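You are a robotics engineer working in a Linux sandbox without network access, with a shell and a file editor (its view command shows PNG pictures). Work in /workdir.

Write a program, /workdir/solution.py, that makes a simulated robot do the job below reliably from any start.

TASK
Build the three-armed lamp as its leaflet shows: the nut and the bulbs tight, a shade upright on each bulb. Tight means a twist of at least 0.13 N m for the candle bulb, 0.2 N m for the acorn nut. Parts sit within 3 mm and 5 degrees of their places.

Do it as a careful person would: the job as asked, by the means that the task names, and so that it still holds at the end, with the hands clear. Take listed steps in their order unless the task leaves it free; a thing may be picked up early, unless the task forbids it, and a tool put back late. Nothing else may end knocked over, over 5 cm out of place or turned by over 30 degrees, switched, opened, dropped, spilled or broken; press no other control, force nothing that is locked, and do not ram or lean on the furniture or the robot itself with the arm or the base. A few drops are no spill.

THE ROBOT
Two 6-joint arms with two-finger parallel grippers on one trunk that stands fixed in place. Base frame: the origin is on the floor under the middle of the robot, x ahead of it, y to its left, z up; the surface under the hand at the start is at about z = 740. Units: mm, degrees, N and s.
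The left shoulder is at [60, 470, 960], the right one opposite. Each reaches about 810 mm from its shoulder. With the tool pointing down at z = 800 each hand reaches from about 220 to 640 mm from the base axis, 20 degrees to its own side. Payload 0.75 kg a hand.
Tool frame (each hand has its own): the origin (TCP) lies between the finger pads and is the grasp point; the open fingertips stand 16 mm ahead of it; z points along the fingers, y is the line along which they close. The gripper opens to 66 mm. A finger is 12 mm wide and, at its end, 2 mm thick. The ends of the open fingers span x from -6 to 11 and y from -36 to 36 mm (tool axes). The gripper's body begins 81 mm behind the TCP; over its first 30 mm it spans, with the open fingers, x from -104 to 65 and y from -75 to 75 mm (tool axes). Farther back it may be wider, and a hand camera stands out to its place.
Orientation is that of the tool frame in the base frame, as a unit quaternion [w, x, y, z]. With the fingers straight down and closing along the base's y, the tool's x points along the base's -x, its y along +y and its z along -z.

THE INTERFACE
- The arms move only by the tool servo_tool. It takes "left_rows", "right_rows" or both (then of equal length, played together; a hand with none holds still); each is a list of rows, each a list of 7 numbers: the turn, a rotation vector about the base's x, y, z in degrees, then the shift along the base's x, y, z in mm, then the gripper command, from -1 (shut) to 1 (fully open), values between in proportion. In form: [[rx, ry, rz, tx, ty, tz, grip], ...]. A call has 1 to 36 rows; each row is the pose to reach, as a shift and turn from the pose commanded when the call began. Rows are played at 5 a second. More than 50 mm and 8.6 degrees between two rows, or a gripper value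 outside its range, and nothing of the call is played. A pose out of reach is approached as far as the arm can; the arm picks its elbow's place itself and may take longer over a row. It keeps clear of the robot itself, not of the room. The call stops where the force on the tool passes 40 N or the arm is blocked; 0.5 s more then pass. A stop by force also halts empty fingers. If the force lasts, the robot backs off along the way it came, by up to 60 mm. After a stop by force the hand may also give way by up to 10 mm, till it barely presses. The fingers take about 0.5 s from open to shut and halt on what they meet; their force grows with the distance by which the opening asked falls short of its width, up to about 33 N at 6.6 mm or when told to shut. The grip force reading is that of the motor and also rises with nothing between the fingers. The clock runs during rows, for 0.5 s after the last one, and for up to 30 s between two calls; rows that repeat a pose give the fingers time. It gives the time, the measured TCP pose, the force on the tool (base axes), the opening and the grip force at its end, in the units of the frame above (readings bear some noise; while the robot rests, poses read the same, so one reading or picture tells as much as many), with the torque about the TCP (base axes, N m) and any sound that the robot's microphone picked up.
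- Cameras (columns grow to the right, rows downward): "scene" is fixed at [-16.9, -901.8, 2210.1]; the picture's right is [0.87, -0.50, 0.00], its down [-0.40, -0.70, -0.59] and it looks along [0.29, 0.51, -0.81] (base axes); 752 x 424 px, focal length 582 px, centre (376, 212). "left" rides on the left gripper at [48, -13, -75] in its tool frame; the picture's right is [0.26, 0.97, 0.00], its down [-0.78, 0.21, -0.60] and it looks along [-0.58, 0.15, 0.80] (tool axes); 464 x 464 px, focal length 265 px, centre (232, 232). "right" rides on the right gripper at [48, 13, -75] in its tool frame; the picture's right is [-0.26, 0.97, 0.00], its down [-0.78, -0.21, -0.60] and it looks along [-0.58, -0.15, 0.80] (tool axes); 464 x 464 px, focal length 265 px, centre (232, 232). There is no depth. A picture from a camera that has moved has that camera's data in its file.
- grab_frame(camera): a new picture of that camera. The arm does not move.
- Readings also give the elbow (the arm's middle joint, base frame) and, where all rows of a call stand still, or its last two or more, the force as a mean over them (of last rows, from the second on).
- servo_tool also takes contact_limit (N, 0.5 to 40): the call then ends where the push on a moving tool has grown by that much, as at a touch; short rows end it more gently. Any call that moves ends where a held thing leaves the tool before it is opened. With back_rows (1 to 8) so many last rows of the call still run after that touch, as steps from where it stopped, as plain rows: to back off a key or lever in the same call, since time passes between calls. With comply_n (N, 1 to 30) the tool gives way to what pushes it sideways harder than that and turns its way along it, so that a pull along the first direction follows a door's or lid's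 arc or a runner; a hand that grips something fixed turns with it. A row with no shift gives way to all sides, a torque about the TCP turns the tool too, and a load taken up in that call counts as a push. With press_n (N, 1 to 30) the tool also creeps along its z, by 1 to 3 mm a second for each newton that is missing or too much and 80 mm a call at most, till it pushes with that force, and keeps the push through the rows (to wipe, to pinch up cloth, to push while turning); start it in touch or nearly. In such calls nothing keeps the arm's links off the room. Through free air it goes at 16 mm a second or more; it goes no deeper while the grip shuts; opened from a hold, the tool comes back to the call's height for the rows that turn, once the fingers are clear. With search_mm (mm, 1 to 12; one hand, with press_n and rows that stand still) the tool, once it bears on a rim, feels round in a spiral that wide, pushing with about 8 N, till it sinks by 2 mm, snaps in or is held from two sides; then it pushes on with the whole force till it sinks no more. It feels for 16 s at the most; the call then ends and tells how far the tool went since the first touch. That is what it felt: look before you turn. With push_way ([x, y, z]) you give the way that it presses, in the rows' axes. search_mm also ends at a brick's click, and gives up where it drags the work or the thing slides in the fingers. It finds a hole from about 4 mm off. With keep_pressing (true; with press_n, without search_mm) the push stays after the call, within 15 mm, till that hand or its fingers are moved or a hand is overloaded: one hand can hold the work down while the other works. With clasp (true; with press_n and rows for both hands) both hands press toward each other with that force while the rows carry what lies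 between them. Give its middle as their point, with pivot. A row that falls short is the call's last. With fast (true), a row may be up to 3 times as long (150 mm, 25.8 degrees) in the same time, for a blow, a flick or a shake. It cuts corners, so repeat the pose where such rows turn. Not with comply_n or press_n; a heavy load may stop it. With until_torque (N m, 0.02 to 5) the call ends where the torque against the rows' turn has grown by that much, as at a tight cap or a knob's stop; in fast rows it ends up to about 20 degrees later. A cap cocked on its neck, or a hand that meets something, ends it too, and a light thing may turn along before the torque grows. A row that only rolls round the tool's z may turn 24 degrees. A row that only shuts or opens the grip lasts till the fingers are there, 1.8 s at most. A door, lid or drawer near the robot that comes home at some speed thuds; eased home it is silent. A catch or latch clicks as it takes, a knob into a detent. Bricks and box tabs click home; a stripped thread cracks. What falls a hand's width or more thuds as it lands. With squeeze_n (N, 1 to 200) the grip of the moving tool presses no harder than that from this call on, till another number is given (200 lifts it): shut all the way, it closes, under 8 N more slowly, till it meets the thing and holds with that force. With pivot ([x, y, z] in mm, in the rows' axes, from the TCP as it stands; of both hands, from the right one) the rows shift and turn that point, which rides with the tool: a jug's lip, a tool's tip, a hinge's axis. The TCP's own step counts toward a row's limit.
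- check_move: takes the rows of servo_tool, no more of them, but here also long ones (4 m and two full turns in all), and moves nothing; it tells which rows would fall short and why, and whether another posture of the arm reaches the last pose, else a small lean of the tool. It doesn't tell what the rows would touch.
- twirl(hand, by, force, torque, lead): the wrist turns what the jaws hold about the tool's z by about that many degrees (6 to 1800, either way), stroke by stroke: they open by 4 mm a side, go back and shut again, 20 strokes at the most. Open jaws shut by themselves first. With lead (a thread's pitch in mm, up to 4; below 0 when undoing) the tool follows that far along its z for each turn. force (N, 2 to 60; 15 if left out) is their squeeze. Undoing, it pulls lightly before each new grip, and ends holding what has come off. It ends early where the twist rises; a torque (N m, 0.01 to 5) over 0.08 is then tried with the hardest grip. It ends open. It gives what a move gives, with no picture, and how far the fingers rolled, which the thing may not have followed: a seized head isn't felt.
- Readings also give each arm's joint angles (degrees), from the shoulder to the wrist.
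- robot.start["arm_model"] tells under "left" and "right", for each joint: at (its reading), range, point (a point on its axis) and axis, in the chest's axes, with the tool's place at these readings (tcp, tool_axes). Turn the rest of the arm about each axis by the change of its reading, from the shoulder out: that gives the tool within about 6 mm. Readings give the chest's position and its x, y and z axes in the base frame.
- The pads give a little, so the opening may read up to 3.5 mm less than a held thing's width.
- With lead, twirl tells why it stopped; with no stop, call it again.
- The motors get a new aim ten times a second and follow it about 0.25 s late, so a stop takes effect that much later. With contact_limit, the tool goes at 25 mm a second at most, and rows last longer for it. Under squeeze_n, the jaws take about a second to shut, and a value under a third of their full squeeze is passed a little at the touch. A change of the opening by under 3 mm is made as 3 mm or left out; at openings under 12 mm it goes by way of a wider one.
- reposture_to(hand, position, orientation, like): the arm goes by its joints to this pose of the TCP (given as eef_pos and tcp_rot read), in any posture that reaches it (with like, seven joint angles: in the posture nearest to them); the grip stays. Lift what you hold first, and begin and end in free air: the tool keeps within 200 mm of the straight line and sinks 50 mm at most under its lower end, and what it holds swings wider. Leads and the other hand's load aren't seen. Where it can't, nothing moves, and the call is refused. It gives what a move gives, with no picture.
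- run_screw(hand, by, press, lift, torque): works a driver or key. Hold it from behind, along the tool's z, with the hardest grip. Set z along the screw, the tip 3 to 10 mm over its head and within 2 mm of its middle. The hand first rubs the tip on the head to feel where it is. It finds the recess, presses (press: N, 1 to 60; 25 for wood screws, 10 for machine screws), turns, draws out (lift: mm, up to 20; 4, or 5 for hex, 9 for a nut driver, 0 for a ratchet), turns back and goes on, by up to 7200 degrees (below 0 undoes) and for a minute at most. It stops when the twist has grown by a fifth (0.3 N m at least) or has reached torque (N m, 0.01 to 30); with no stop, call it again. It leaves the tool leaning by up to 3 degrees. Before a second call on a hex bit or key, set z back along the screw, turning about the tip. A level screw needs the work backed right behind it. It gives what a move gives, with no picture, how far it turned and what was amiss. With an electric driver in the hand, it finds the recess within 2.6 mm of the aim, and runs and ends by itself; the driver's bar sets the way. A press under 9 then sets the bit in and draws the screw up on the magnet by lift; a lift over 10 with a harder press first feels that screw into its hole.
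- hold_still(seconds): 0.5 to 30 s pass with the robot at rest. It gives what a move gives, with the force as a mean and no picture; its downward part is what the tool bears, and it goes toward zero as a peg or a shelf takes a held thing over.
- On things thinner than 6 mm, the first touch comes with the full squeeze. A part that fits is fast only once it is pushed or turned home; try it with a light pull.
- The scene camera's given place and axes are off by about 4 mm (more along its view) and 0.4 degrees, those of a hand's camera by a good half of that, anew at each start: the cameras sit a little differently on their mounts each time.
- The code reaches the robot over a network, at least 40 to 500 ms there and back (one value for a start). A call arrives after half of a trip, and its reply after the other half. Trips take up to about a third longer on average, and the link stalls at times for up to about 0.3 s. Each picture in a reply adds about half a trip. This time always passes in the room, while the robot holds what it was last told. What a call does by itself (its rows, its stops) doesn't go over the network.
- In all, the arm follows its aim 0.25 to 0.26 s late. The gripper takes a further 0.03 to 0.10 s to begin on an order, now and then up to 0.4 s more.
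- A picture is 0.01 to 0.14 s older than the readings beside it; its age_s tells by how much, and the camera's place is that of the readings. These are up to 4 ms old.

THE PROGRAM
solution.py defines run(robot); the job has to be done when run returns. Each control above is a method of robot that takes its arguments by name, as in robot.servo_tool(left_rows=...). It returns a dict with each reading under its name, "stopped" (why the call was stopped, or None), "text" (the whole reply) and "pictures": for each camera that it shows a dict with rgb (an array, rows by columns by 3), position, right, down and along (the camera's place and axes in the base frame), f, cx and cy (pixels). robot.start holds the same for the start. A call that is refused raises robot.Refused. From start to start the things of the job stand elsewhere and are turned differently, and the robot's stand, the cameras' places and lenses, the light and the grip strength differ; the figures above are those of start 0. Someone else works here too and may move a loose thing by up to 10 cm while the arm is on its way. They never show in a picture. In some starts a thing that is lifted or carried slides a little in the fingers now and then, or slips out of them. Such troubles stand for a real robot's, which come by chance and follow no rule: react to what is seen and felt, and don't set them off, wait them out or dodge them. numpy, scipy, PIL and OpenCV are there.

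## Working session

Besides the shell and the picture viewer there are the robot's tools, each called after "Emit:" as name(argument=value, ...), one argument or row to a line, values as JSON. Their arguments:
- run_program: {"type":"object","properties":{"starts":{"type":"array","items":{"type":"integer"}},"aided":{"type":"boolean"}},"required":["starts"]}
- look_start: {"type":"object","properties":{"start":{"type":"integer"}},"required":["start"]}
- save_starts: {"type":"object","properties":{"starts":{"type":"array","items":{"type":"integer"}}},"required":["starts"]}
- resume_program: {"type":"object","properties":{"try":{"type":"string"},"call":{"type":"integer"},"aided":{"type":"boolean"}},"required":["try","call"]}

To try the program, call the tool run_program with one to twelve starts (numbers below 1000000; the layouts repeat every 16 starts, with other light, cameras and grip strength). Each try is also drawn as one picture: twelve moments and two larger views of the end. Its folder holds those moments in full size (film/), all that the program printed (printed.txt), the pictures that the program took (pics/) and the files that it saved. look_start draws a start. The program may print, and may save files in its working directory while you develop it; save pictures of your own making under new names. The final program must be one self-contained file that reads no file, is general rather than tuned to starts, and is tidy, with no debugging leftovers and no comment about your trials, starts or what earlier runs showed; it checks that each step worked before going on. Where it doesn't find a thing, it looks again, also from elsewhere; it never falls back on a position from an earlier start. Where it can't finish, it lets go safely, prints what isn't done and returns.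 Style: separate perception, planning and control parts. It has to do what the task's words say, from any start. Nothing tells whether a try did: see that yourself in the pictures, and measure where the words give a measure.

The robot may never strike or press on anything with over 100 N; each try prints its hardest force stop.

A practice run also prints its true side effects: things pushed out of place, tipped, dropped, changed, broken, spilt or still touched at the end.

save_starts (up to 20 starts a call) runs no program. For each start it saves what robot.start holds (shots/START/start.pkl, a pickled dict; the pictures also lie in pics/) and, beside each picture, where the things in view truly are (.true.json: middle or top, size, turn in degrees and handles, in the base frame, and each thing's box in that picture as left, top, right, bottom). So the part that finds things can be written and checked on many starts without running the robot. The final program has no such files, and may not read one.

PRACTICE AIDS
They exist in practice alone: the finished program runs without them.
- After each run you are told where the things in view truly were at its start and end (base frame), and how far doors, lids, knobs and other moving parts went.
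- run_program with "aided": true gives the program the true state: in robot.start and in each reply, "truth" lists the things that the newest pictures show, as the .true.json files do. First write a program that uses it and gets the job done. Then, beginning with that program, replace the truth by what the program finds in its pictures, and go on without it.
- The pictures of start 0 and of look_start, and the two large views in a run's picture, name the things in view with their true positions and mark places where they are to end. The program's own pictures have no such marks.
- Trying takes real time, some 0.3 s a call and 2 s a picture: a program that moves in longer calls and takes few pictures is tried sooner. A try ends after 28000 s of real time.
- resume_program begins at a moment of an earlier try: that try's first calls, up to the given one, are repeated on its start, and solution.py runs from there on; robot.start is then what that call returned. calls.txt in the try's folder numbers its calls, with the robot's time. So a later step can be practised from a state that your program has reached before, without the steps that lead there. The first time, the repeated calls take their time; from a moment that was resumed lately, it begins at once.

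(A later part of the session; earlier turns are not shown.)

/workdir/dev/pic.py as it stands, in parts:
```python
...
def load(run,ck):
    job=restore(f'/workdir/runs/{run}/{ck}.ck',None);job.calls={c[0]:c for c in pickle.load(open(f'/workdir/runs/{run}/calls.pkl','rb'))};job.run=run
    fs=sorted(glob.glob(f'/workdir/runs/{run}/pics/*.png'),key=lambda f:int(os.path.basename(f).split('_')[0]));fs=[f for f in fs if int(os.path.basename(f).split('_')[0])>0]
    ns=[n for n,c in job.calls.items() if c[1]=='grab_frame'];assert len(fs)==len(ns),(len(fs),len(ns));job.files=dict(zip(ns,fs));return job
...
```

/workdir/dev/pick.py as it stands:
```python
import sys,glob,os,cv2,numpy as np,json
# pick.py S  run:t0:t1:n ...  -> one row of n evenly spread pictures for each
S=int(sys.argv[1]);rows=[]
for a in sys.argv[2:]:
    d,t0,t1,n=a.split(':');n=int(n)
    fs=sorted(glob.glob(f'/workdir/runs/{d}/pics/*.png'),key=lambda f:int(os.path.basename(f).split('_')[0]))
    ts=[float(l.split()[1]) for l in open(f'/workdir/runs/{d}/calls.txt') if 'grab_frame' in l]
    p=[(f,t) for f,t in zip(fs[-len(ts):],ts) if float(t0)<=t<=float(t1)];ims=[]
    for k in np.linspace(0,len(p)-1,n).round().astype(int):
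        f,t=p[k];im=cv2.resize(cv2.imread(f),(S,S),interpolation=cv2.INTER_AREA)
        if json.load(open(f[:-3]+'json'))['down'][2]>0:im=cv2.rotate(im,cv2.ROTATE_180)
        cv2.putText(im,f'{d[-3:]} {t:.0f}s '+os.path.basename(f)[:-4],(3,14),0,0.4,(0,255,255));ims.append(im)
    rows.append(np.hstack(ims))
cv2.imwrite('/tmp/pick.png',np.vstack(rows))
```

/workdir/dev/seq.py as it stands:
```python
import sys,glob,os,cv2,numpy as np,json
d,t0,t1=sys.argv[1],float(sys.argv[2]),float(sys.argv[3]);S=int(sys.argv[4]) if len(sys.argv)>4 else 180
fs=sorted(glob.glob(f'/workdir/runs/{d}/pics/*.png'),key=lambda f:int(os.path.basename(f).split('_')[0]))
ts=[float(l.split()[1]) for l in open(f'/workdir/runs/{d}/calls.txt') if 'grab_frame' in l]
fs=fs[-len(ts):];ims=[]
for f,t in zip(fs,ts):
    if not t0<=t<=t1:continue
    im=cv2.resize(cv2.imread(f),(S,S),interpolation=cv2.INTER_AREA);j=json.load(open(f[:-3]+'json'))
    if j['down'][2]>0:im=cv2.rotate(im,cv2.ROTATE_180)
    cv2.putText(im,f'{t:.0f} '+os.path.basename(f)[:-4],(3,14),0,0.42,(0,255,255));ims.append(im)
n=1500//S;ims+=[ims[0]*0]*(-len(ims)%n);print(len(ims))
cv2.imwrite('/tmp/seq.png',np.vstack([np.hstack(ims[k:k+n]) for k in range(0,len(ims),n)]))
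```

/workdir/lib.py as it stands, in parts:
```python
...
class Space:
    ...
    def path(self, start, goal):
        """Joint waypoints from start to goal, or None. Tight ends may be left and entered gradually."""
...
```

View /tmp/pick.png

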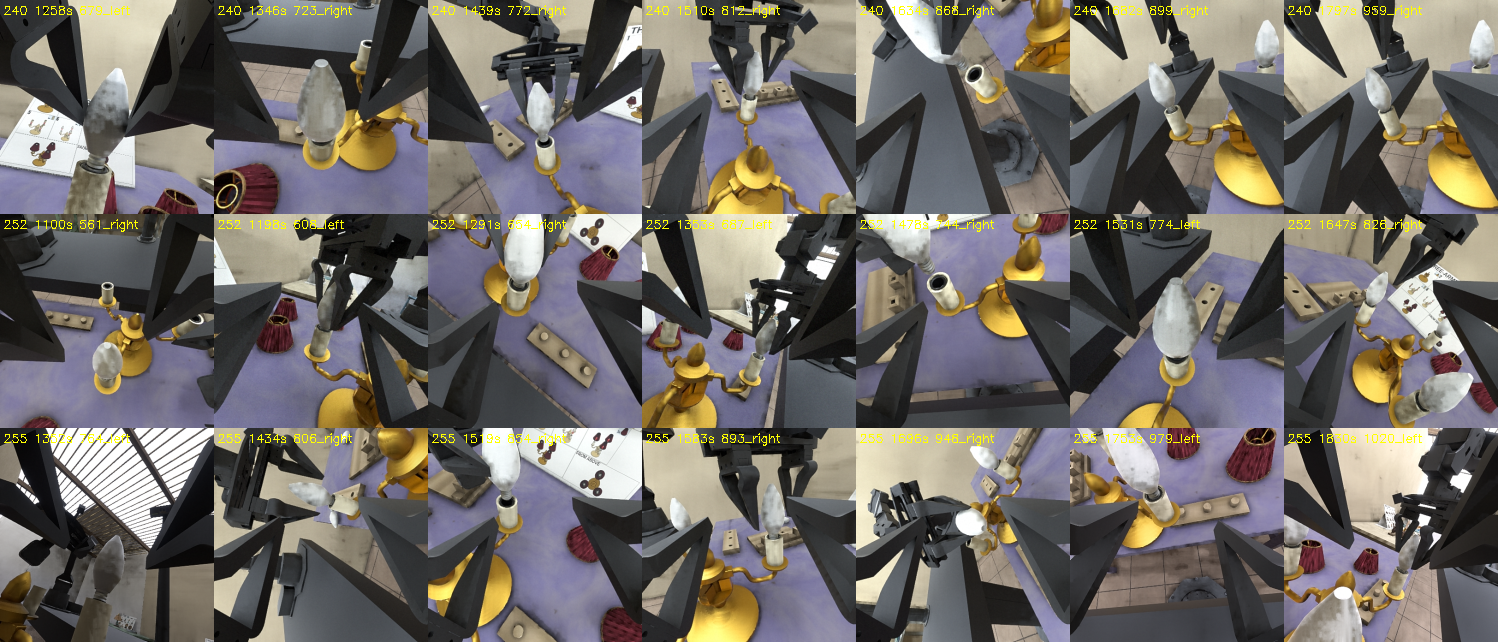

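```bash
cd /workdir; python dev/pick.py 214 035_start251:275:343:7 035_start251:289:298:7 035_start255:140:245:7 035_start255:245:311:7
```

```text
(no output)
```

View /tmp/pick.png

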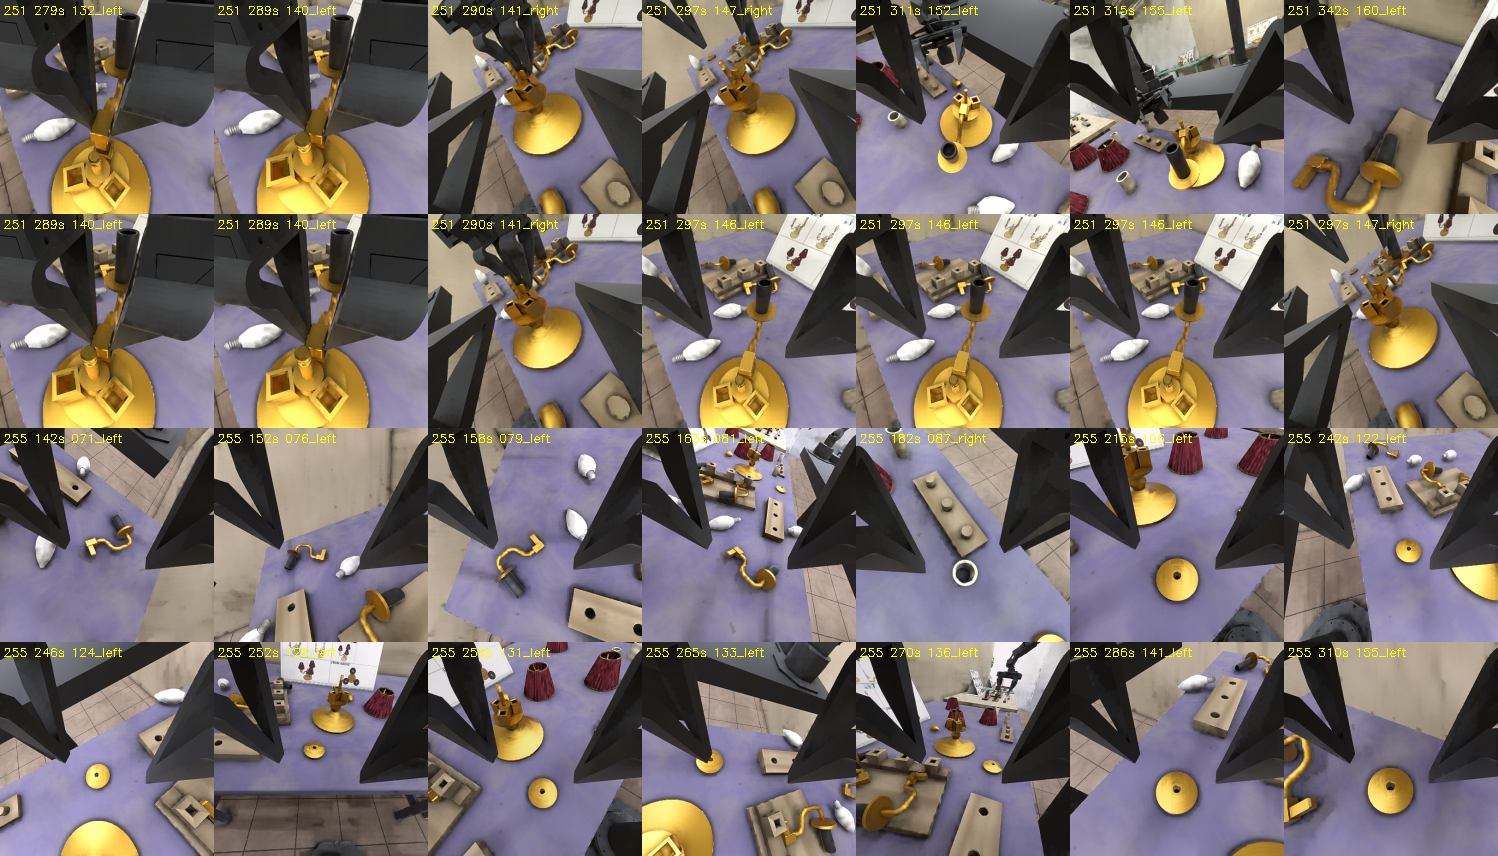

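Emit:
run_program(
  starts=[259,260,262,263,266,269],
)

```text
start 259: the program ran to its end; ended at 1993 s after 1005 calls; force stops 0; side effects: none; picture: runs/036_start259/film.png
truly, at the start (base frame, mm): lamp column middle [591.0, 63.0, 807.0], turned 172.0 degrees; lamp arm middle [436.0, 28.0, 783.0], turned 79.0 degrees; candle sleeve middle [300.0, -165.0, 764.0], turned -40.0 degrees; small red shade middle [662.0, -156.0, 778.0], turned -25.0 degrees; lamp arm middle [413.0, 127.0, 757.0], turned 8.0 degrees; candle sleeve middle [361.0, -221.0, 753.0], turned 100.0 degrees; small red shade middle [633.0, -342.0, 778.0], turned 180.0 degrees; lamp arm middle [652.0, 392.0, 773.0], turned -94.0 degrees; candle sleeve middle [312.0, -278.0, 764.0], turned -43.0 degrees; small red shade middle [484.0, -372.0, 778.0], turned 18.0 degrees; column cover middle [506.0, -104.0, 748.0], turned 51.0 degrees; candle bulb middle [303.0, 177.0, 757.0], turned 122.0 degrees; candle bulb middle [303.0, 262.0, 757.0], turned 149.0 degrees; candle bulb middle [484.0, 473.0, 757.0], turned 2.0 degrees; acorn nut middle [529.0, 199.0, 753.0], turned 162.0 degrees; sleeve board middle [411.0, -202.0, 753.0], turned -81.0 degrees
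truly, at the end (base frame, mm): lamp column middle [376.0, 20.0, 807.0], turned -168.0 degrees; lamp arm middle [390.0, -52.0, 846.0], turned -79.0 degrees; candle sleeve middle [271.0, 56.0, 867.0], turned -58.0 degrees; small red shade middle [272.0, 56.0, 927.0], turned 98.0 degrees; lamp arm middle [306.0, 44.0, 847.0], turned 161.0 degrees; candle sleeve middle [459.0, 92.0, 867.0], turned -156.0 degrees; small red shade middle [396.0, -88.0, 927.0], turned -109.0 degrees; lamp arm middle [431.0, 68.0, 846.0], turned 40.0 degrees; candle sleeve middle [396.0, -88.0, 867.0], turned 29.0 degrees; small red shade middle [459.0, 92.0, 928.0], turned 50.0 degrees; column cover middle [376.0, 20.0, 857.0], turned 138.0 degrees; candle bulb middle [459.0, 92.0, 918.0], turned 89.0 degrees; candle bulb middle [272.0, 56.0, 918.0], turned 67.0 degrees; candle bulb middle [397.0, -88.0, 918.0], turned 106.0 degrees; acorn nut middle [376.0, 20.0, 883.0], turned 79.0 degrees; bulb rack middle [385.0, 340.0, 751.0], turned -90.0 degrees
Trying again: the arm is not where it should be
The lamp is built.

start 260: the program ran to its end; ended at 1837 s after 921 calls; force stops 0; side effects: none; picture: runs/036_start260/film.png
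truly, at the start (base frame, mm): lamp column middle [420.0, 50.0, 807.0], turned -90.0 degrees; lamp arm middle [394.0, 426.0, 756.0], turned 31.0 degrees; candle sleeve middle [214.0, -240.0, 764.0], turned -33.0 degrees; small red shade middle [474.0, -107.0, 778.0], turned -7.0 degrees; lamp arm middle [502.0, 182.0, 783.0], turned 162.0 degrees; candle sleeve middle [291.0, -350.0, 764.0], turned -16.0 degrees; small red shade middle [614.0, -303.0, 778.0], turned -119.0 degrees; lamp arm middle [630.0, 300.0, 763.0], turned 103.0 degrees; candle sleeve middle [489.0, -224.0, 764.0], turned -72.0 degrees; small red shade middle [393.0, -239.0, 778.0], turned -87.0 degrees; column cover middle [307.0, 63.0, 748.0], turned -99.0 degrees; candle bulb middle [318.0, 166.0, 757.0], turned 119.0 degrees; candle bulb middle [221.0, 84.0, 757.0], turned -149.0 degrees; candle bulb middle [562.0, 99.0, 757.0], turned 11.0 degrees; acorn nut middle [312.0, -58.0, 753.0], turned -46.0 degrees; sleeve board middle [270.0, -185.0, 753.0], turned -90.0 degrees
truly, at the end (base frame, mm): lamp column middle [310.0, 12.0, 807.0], turned -62.0 degrees; lamp arm middle [376.0, 44.0, 846.0], turned 25.0 degrees; candle sleeve middle [409.0, 60.0, 867.0], turned 162.0 degrees; small red shade middle [306.0, -98.0, 927.0], turned 31.0 degrees; lamp arm middle [248.0, 51.0, 847.0], turned 148.0 degrees; candle sleeve middle [218.0, 71.0, 867.0], turned 8.0 degrees; small red shade middle [410.0, 60.0, 927.0], turned -49.0 degrees; lamp arm middle [307.0, -61.0, 846.0], turned -92.0 degrees; candle sleeve middle [306.0, -97.0, 867.0], turned -37.0 degrees; small red shade middle [217.0, 71.0, 928.0], turned 30.0 degrees; column cover middle [311.0, 12.0, 857.0], turned 159.0 degrees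; candle bulb middle [217.0, 71.0, 918.0], turned 46.0 degrees; candle bulb middle [306.0, -98.0, 918.0], turned 92.0 degrees; candle bulb middle [409.0, 60.0, 918.0], turned 71.0 degrees; acorn nut middle [310.0, 12.0, 883.0], turned -118.0 degrees; bulb rack middle [285.0, 340.0, 751.0], turned -90.0 degrees
Trying again: the nut is not where it should be
The lamp is built.

start 262: the program ran to its end; ended at 1756 s after 937 calls; force stops 0; side effects: none; picture: runs/036_start262/film.png
truly, at the start (base frame, mm): lamp column middle [607.0, 160.0, 807.0], turned -166.0 degrees; lamp arm middle [531.0, 454.0, 800.0], turned 107.0 degrees; candle sleeve middle [459.0, 215.0, 764.0], turned -132.0 degrees; small red shade middle [545.0, -24.0, 778.0], turned 17.0 degrees; lamp arm middle [334.0, 262.0, 783.0], turned -132.0 degrees; candle sleeve middle [306.0, -45.0, 764.0], turned -67.0 degrees; small red shade middle [625.0, -245.0, 778.0], turned -104.0 degrees; lamp arm middle [618.0, 477.0, 771.0], turned -120.0 degrees; candle sleeve middle [430.0, -94.0, 764.0], turned 35.0 degrees; small red shade middle [448.0, -332.0, 778.0], turned 6.0 degrees; column cover middle [444.0, 283.0, 748.0], turned 170.0 degrees; candle bulb middle [520.0, 585.0, 757.0], turned 156.0 degrees; candle bulb middle [533.0, 327.0, 757.0], turned 127.0 degrees; candle bulb middle [303.0, 407.0, 757.0], turned 64.0 degrees; acorn nut middle [452.0, 100.0, 753.0], turned 52.0 degrees; sleeve board middle [370.0, -85.0, 753.0], turned -90.0 degrees
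truly, at the end (base frame, mm): lamp column middle [376.0, 95.0, 807.0], turned 179.0 degrees; lamp arm middle [441.0, 128.0, 846.0], turned 26.0 degrees; candle sleeve middle [474.0, 144.0, 867.0], turned 175.0 degrees; small red shade middle [282.0, 153.0, 928.0], turned 47.0 degrees; lamp arm middle [313.0, 133.0, 847.0], turned 149.0 degrees; candle sleeve middle [282.0, 153.0, 867.0], turned 143.0 degrees; small red shade middle [474.0, 145.0, 927.0], turned 13.0 degrees; lamp arm middle [374.0, 22.0, 846.0], turned -91.0 degrees; candle sleeve middle [374.0, -14.0, 867.0], turned 49.0 degrees; small red shade middle [374.0, -15.0, 927.0], turned 143.0 degrees; column cover middle [376.0, 95.0, 857.0], turned 134.0 degrees; candle bulb middle [374.0, -15.0, 918.0], turned -153.0 degrees; candle bulb middle [282.0, 152.0, 918.0], turned 85.0 degrees; candle bulb middle [474.0, 145.0, 918.0], turned 103.0 degrees; acorn nut middle [376.0, 95.0, 883.0], turned 79.0 degrees; bulb rack middle [385.0, 440.0, 751.0], turned -90.0 degrees
The lamp is built.

start 263: the program ran to its end; ended at 2417 s after 1086 calls; force stops 0; side effects: none; picture: runs/036_start263/film.png
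truly, at the start (base frame, mm): lamp column middle [611.0, 58.0, 807.0], turned -88.0 degrees; lamp arm middle [317.0, 470.0, 783.0], turned 80.0 degrees; candle sleeve middle [314.0, -197.0, 764.0], turned -29.0 degrees; small red shade middle [613.0, -195.0, 778.0], turned -100.0 degrees; lamp arm middle [477.0, 149.0, 758.0], turned 0.0 degrees; candle sleeve middle [354.0, -54.0, 764.0], turned 130.0 degrees; small red shade middle [606.0, -374.0, 778.0], turned -167.0 degrees; lamp arm middle [719.0, 385.0, 756.0], turned 134.0 degrees; candle sleeve middle [419.0, -138.0, 776.0], turned -50.0 degrees; small red shade middle [418.0, -382.0, 778.0], turned -15.0 degrees; column cover middle [473.0, 167.0, 748.0], turned -123.0 degrees; candle bulb middle [635.0, 439.0, 757.0], turned -139.0 degrees; candle bulb middle [502.0, 477.0, 757.0], turned -166.0 degrees; candle bulb middle [429.0, 42.0, 757.0], turned -111.0 degrees; acorn nut middle [493.0, -126.0, 753.0], turned -97.0 degrees; sleeve board middle [397.0, -119.0, 753.0], turned -93.0 degrees
truly, at the end (base frame, mm): lamp column middle [366.0, 73.0, 807.0], turned -89.0 degrees; lamp arm middle [439.0, 74.0, 847.0], turned 1.0 degrees; candle sleeve middle [312.0, -22.0, 867.0], turned 22.0 degrees; small red shade middle [312.0, -24.0, 928.0], turned -70.0 degrees; lamp arm middle [330.0, 9.0, 846.0], turned -119.0 degrees; candle sleeve middle [476.0, 75.0, 867.0], turned 51.0 degrees; small red shade middle [312.0, 169.0, 927.0], turned 137.0 degrees; lamp arm middle [330.0, 136.0, 846.0], turned 119.0 degrees; small red shade middle [476.0, 75.0, 928.0], turned 10.0 degrees; column cover middle [366.0, 73.0, 857.0], turned -24.0 degrees; candle bulb middle [312.0, -23.0, 918.0], turned -148.0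 degrees; candle bulb middle [476.0, 75.0, 918.0], turned 86.0 degrees; candle bulb middle [312.0, 169.0, 918.0], turned 104.0 degrees; acorn nut middle [366.0, 73.0, 883.0], turned -61.0 degrees; bulb rack middle [385.0, 340.0, 751.0], turned -90.0 degrees; arm rack middle [560.0, 313.0, 767.0], turned 90.0 degrees
The lamp is built.

start 266: the program ran to its end; ended at 3004 s after 1377 calls; force stops 0; side effects: none; picture: runs/036_start266/film.png
truly, at the start (base frame, mm): lamp column middle [463.0, 240.0, 807.0], turned -9.0 degrees; lamp arm middle [684.0, 440.0, 783.0], turned -79.0 degrees; candle sleeve middle [580.0, 0.0, 764.0], turned 34.0 degrees; small red shade middle [623.0, -99.0, 778.0], turned -163.0 degrees; lamp arm middle [487.0, 490.0, 760.0], turned 11.0 degrees; candle sleeve middle [323.0, -91.0, 764.0], turned -66.0 degrees; small red shade middle [637.0, -282.0, 778.0], turned 89.0 degrees; lamp arm middle [583.0, 101.0, 756.0], turned -67.0 degrees; candle sleeve middle [492.0, 50.0, 764.0], turned -134.0 degrees; small red shade middle [479.0, -88.0, 778.0], turned -176.0 degrees; column cover middle [360.0, 42.0, 748.0], turned 5.0 degrees; candle bulb middle [306.0, 458.0, 757.0], turned -11.0 degrees; candle bulb middle [301.0, 281.0, 757.0], turned 169.0 degrees; candle bulb middle [358.0, 119.0, 757.0], turned -62.0 degrees; acorn nut middle [438.0, 107.0, 753.0], turned -164.0 degrees; sleeve board middle [370.0, -85.0, 753.0], turned -90.0 degrees
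truly, at the end (base frame, mm): lamp column middle [396.0, 200.0, 807.0], turned -3.0 degrees; lamp arm middle [458.0, 162.0, 846.0], turned -31.0 degrees; candle sleeve middle [489.0, 142.0, 867.0], turned 69.0 degrees; small red shade middle [490.0, 143.0, 928.0], turned -148.0 degrees; lamp arm middle [402.0, 273.0, 847.0], turned 84.0 degrees; candle sleeve middle [406.0, 309.0, 867.0], turned 114.0 degrees; small red shade middle [406.0, 310.0, 928.0], turned -160.0 degrees; lamp arm middle [331.0, 167.0, 846.0], turned -153.0 degrees; candle sleeve middle [298.0, 151.0, 867.0], turned -95.0 degrees; small red shade middle [576.0, 1.0, 779.0], turned -163.0 degrees; column cover middle [396.0, 201.0, 857.0], turned 90.0 degrees; candle bulb middle [406.0, 310.0, 918.0], turned 131.0 degrees; candle bulb middle [298.0, 151.0, 918.0], turned 120.0 degrees; candle bulb middle [490.0, 142.0, 918.0], turned 104.0 degrees; acorn nut middle [396.0, 200.0, 883.0], turned -125.0 degrees; bulb rack middle [385.0, 440.0, 751.0], turned -90.0 degrees
Trying again: the column is not where it was
Trying again: no way was found for the left arm
Trying again: the lamp is not where it was
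Trying again: a shade no longer sits on its bulb
Trying again: no grasp was found for the shade
Trying again: no grasp was found for the shade
Trying again: no grasp was found for the shade
Trying again: no grasp was found for the shade
Trying again: no grasp was found for the shade
Trying again: no grasp was found for the shade
Trying again: no grasp was found for the shade
Trying again: no grasp was found for the shade
Trying again: no grasp was found for the shade
Not done: 1 x shade

start 269: the program ran to its end; ended at 1801 s after 954 calls; force stops 0; side effects: none; picture: runs/036_start269/film.png
truly, at the start (base frame, mm): lamp column middle [560.0, -120.0, 807.0], turned 85.0 degrees; lamp arm middle [464.0, 279.0, 767.0], turned -137.0 degrees; candle sleeve middle [393.0, 57.0, 764.0], turned 73.0 degrees; small red shade middle [609.0, -295.0, 778.0], turned 179.0 degrees; lamp arm middle [532.0, 88.0, 783.0], turned -171.0 degrees; candle sleeve middle [325.0, -132.0, 764.0], turned 50.0 degrees; small red shade middle [615.0, -518.0, 778.0], turned -119.0 degrees; lamp arm middle [664.0, 230.0, 799.0], turned -158.0 degrees; candle sleeve middle [377.0, -264.0, 764.0], turned 84.0 degrees; small red shade middle [485.0, -328.0, 778.0], turned -92.0 degrees; column cover middle [314.0, 77.0, 748.0], turned -89.0 degrees; candle bulb middle [353.0, -53.0, 757.0], turned 100.0 degrees; candle bulb middle [493.0, 359.0, 757.0], turned -72.0 degrees; candle bulb middle [640.0, 73.0, 757.0], turned 25.0 degrees; acorn nut middle [431.0, -153.0, 753.0], turned -77.0 degrees; sleeve board middle [358.0, -337.0, 753.0], turned -69.0 degrees
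truly, at the end (base frame, mm): lamp column middle [363.0, -24.0, 807.0], turned 95.0 degrees; lamp arm middle [396.0, 41.0, 846.0], turned 62.0 degrees; small red shade middle [414.0, 75.0, 927.0], turned -137.0 degrees; lamp arm middle [290.0, -30.0, 846.0], turned -175.0 degrees; small red shade middle [253.0, -33.0, 928.0], turned -132.0 degrees; lamp arm middle [405.0, -83.0, 847.0], turned -54.0 degrees; small red shade middle [427.0, -113.0, 928.0], turned -24.0 degrees; column cover middle [363.0, -24.0, 857.0], turned -99.0 degrees; candle bulb middle [427.0, -113.0, 918.0], turned -33.0 degrees; candle bulb middle [413.0, 74.0, 918.0], turned 77.0 degrees; candle bulb middle [253.0, -33.0, 918.0], turned -110.0 degrees; acorn nut middle [363.0, -24.0, 883.0], turned 165.0 degrees; sleeve board middle [358.0, -337.0, 753.0], turned -69.0 degrees; bulb rack middle [385.0, 240.0, 751.0], turned -90.0 degrees; arm rack middle [567.0, 226.0, 767.0], turned 91.0 degrees
The lamp is built.
```

```bash
cd /workdir; awk '/grab_frame/&&$2>1750{printf "%d ", $2}' runs/036_start266/calls.txt; echo; python dev/seq.py 036_start266 1900 2330 166
```

```text
1753 1753 1777 1777 1786 1787 1815 1816 1844 1845 1871 1872 1895 1896 1912 1938 1938 1943 1944 1951 1952 1959 1959 1976 2009 2021 2067 2077 2082 2085 2089 2106 2144 2145 2152 2153 2175 2180 2185 2187 2192 2205 2210 2215 2217 2228 2263 2263 2267 2267 2274 2275 2282 2282 2289 2289 2300 2331 2332 2336 2336 2344 2344 2351 2351 2361 2367 2369 2374 2380 2384 2396 2427 2427 2431 2431 2440 2440 2447 2448 2458 2462 2468 2474 2479 2483 2486 2490 2495 2499 2503 2507 2510 2513 2518 2522 2530 2537 2540 2543 2552 2557 2560 2564 2568 2573 2577 2581 2584 2587 2592 2596 2603 2611 2614 2616 2627 2632 2635 2638 2643 2648 2652 2656 2659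 2662 2667 2671 2678 2686 2688 2691 2701 2706 2710 2713 2718 2723 2727 2730 2734 2737 2742 2746 2753 2761 2763 2766 2776 2780 2784 2787 2792 2796 2801 2805 2809 2812 2816 2821 2828 2836 2838 2841 2852 2857 2860 2864 2868 2873 2877 2881 2885 2889 2893 2898 2905 2912 2915 2918 2928 2933 2936 2940 2945 2949 2953 2957 2961 2965 2969 2974 2981 2988 2991 2994 
45
```

View /tmp/seq.png

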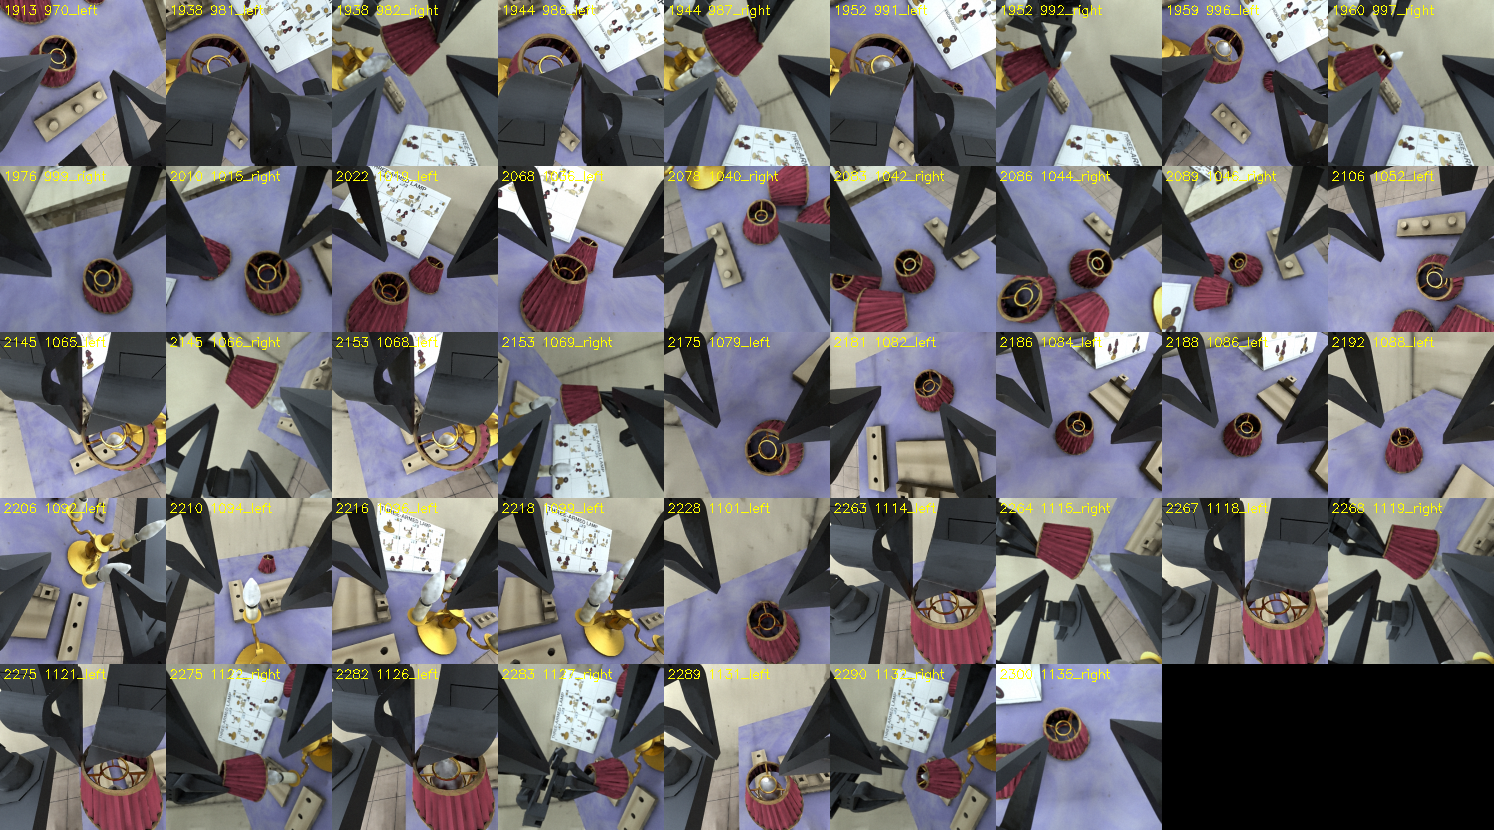

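```bash
cd /workdir; python dev/seq.py 036_start266 2295 2560 187; python - <<'EOF'
import json,glob,os
d='036_start266'
fs=sorted(glob.glob(f'/workdir/runs/{d}/pics/*.json'),key=lambda f:int(os.path.basename(f).split('_')[0]))
ts=[float(l.split()[1]) for l in open(f'/workdir/runs/{d}/calls.txt') if 'grab_frame' in l]
for f,t in zip(fs[-len(ts):],ts):
    if 2295<t<2470:j=json.load(open(f));print(int(t),os.path.basename(f)[:-5],[round(x) for x in j['position']],[round(x,1) for x in j['along']],end=' | ')
EOF
```

```text
48
2300 1135_right [553, -106, 954] [0.2, -0.0, -1.0] | 2331 1145_right [283, 132, 1158] [0.2, 0.1, -1.0] | 2332 1146_left [354, 309, 1061] [-0.1, -0.9, -0.5] | 2336 1150_right [281, 126, 1146] [0.2, 0.1, -1.0] | 2336 1151_left [354, 309, 1061] [-0.1, -0.9, -0.5] | 2344 1155_right [282, 126, 1064] [0.2, 0.1, -1.0] | 2344 1156_left [353, 309, 1061] [-0.1, -0.9, -0.5] | 2351 1160_left [353, 309, 1061] [-0.1, -0.9, -0.5] | 2351 1161_right [251, 102, 1103] [0.2, 0.1, -1.0] | 2361 1164_left [384, 270, 1053] [0.7, -0.5, -0.5] | 2367 1166_left [478, 82, 1128] [0.1, 0.3, -0.9] | 2369 1168_left [478, 78, 1126] [0.1, 0.3, -0.9] | 2374 1170_left [542, 298, 1060] [-0.4, -0.6, -0.7] | 2380 1172_left [358, 231, 1072] [0.7, -0.1, -0.7] | 2384 1174_left [326, 70, 1079] [0.6, 0.4, -0.6] | 2396 1176_left [285, 173, 1113] [0.1, -0.5, -0.8] | 2427 1187_left [506, 159, 1146] [-0.1, -0.5, -0.9] | 2427 1188_right [444, -35, 1037] [0.1, 0.7, -0.7] | 2431 1191_left [505, 159, 1127] [-0.1, -0.5, -0.9] | 2431 1192_right [444, -34, 1037] [0.1, 0.7, -0.7] | 2440 1196_left [505, 157, 1050] [-0.1, -0.5, -0.9] | 2440 1197_right [444, -33, 1037] [0.1, 0.7, -0.7] | 2447 1201_left [482, 163, 1102] [-0.1, -0.5, -0.9] | 2448 1202_right [444, -33, 1037] [0.1, 0.7, -0.7] | 2458 1206_left [473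, 210, 1132] [-0.1, -0.2, -1.0] | 2462 1208_left [378, 15, 1057] [0.3, 0.6, -0.8] | 2468 1210_left [585, 282, 1069] [-0.6, -0.7, -0.4] | 
```

View /tmp/seq.png

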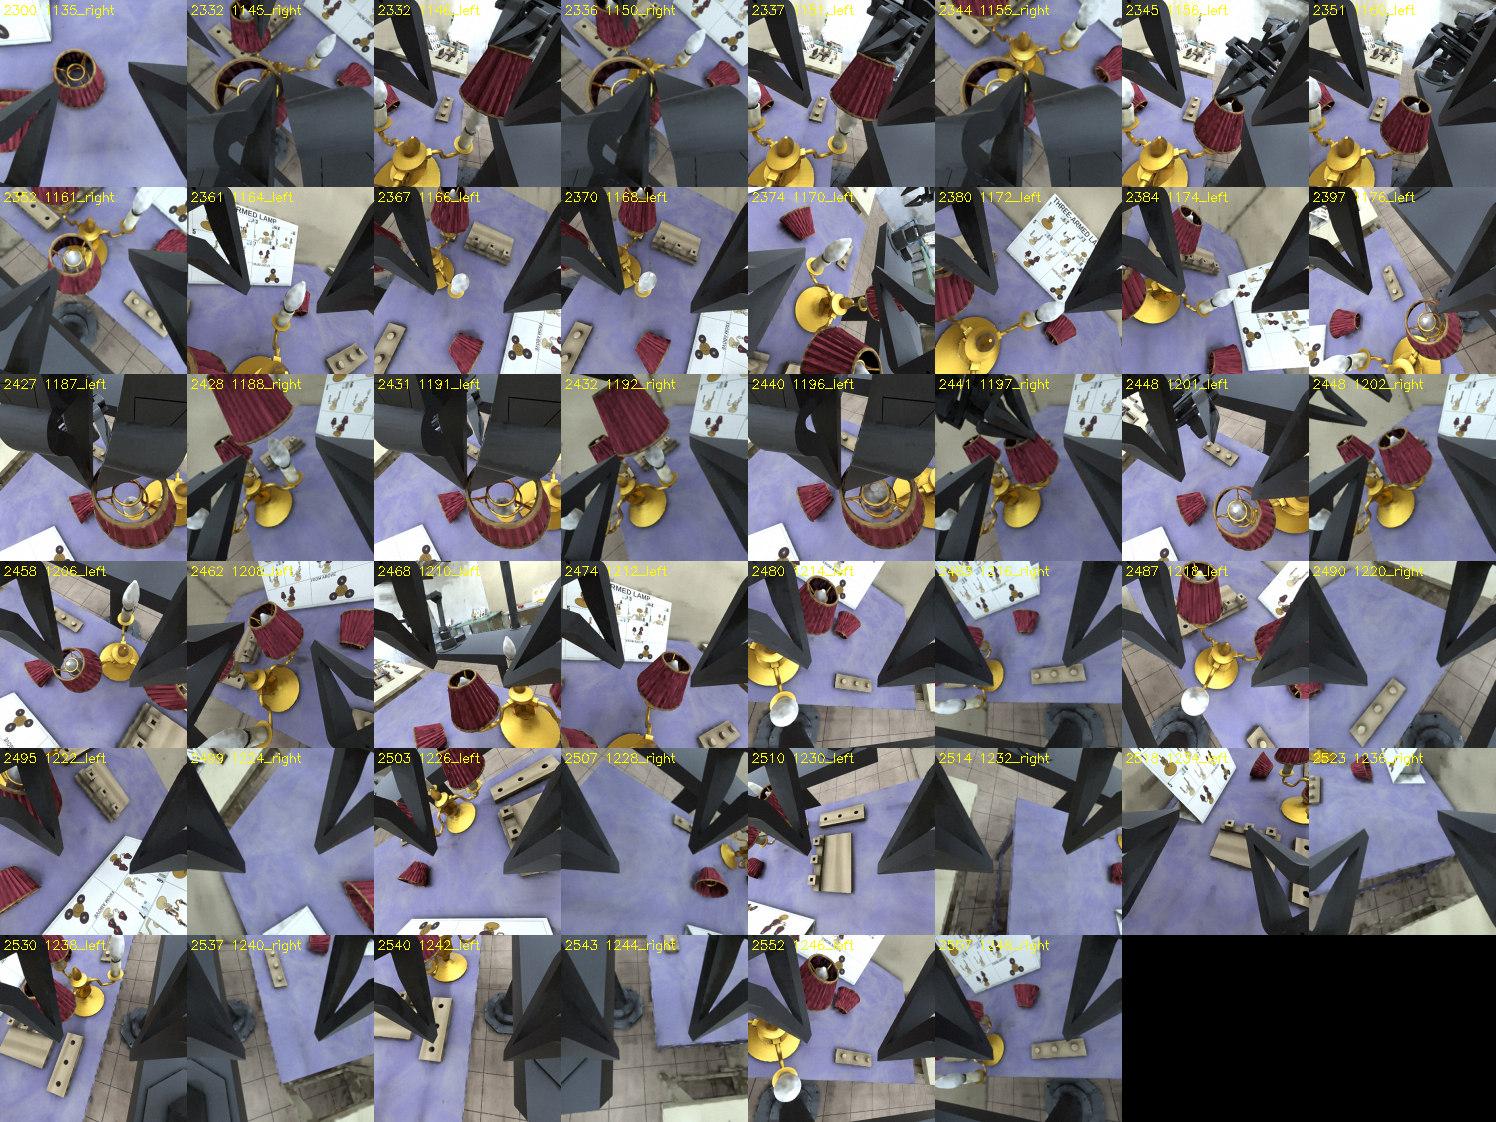

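```bash
cd /workdir; awk '$2>=1959 && $2<=2078{printf "%s:%s%s ",$1,$2,substr($4,1,1)}' runs/036_start266/calls.txt; echo; ls runs/036_start266/film; python - <<'EOF'
import cv2,numpy as np,json
ims=[]
for n in '996_left 1015_right 1019_left 1036_left 1040_right 1042_right 1044_right 1046_right'.split():
    f=f'runs/036_start266/pics/{n}.png';j=json.load(open(f[:-3]+'json'));im=cv2.imread(f)
    r,dn,al=(np.array(j[k]) for k in('right','down','along'))
    def pr(p):
        v=np.array(p,float)-j['position'];return (int(232+j['f']*(v@r)/(v@al)),int(232+j['f']*(v@dn)/(v@al))) if v@al>10 else None
    for p,t in (((490,142,928),'seat'),((576,1,779),'end'),((623,-99,778),'C0')):
        if pr(p):cv2.circle(im,pr(p),4,(0,255,0),-1);cv2.putText(im,t,pr(p),0,0.6,(0,255,0),2)
    cv2.putText(im,n,(3,16),0,0.6,(0,255,255),2);ims.append(cv2.resize(im,(370,370),interpolation=cv2.INTER_AREA));print(n,j['position'],j['along'])
cv2.imwrite('/tmp/z.png',np.vstack([np.hstack(ims[:4]),np.hstack(ims[4:])]))
EOF
```

```text
936:1959.0s 937:1959.3g 938:1959.8g 939:1975.9s 940:1976.1g 941:1979.6s 942:1981.8s 943:1983.8s 944:1984.7s 945:1987.9s 946:1990.3s 947:1993.9s 948:1999.9s 949:2002.1s 950:2003.1s 951:2004.5s 952:2005.8s 953:2008.0s 954:2009.6s 955:2009.9g 956:2011.6r 957:2015.6s 958:2021.2s 959:2021.5g 960:2026.0s 961:2028.2s 962:2029.2s 963:2030.2s 964:2032.1s 965:2033.1s 966:2036.1s 967:2038.5s 968:2054.0s 969:2056.9s 970:2058.9s 971:2059.9s 972:2061.3s 973:2063.1s 974:2065.5s 975:2067.4s 976:2067.7g 977:2069.1r 978:2074.3s 979:2077.6s 980:2077.9g 
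00_0s.png
01_61s.png
02_163s.png
03_281s.png
04_451s.png
05_692s.png
06_1062s.png
07_1312s.png
08_1621s.png
09_2000s.png
10_2458s.png
11_3004s.png
996_left [370.2, 78.1, 1090.5] [0.3639, -0.2158, -0.9061]
1015_right [461.3, 18.0, 943.1] [0.2503, -0.492, -0.8339]
1019_left [380.2, -41.0, 931.9] [0.9137, 0.0039, -0.4065]
1036_left [385.2, -33.3, 895.6] [0.8832, -0.2326, -0.4073]
1040_right [445.7, -155.7, 995.8] [-0.0222, 0.2114, -0.9772]
1042_right [473.2, 31.1, 991.3] [-0.0407, -0.4594, -0.8873]
1044_right [578.5, -82.9, 993.6] [-0.3822, -0.0478, -0.9228]
1046_right [389.2, 70.6, 1027.3] [0.265, -0.5238, -0.8096]
```

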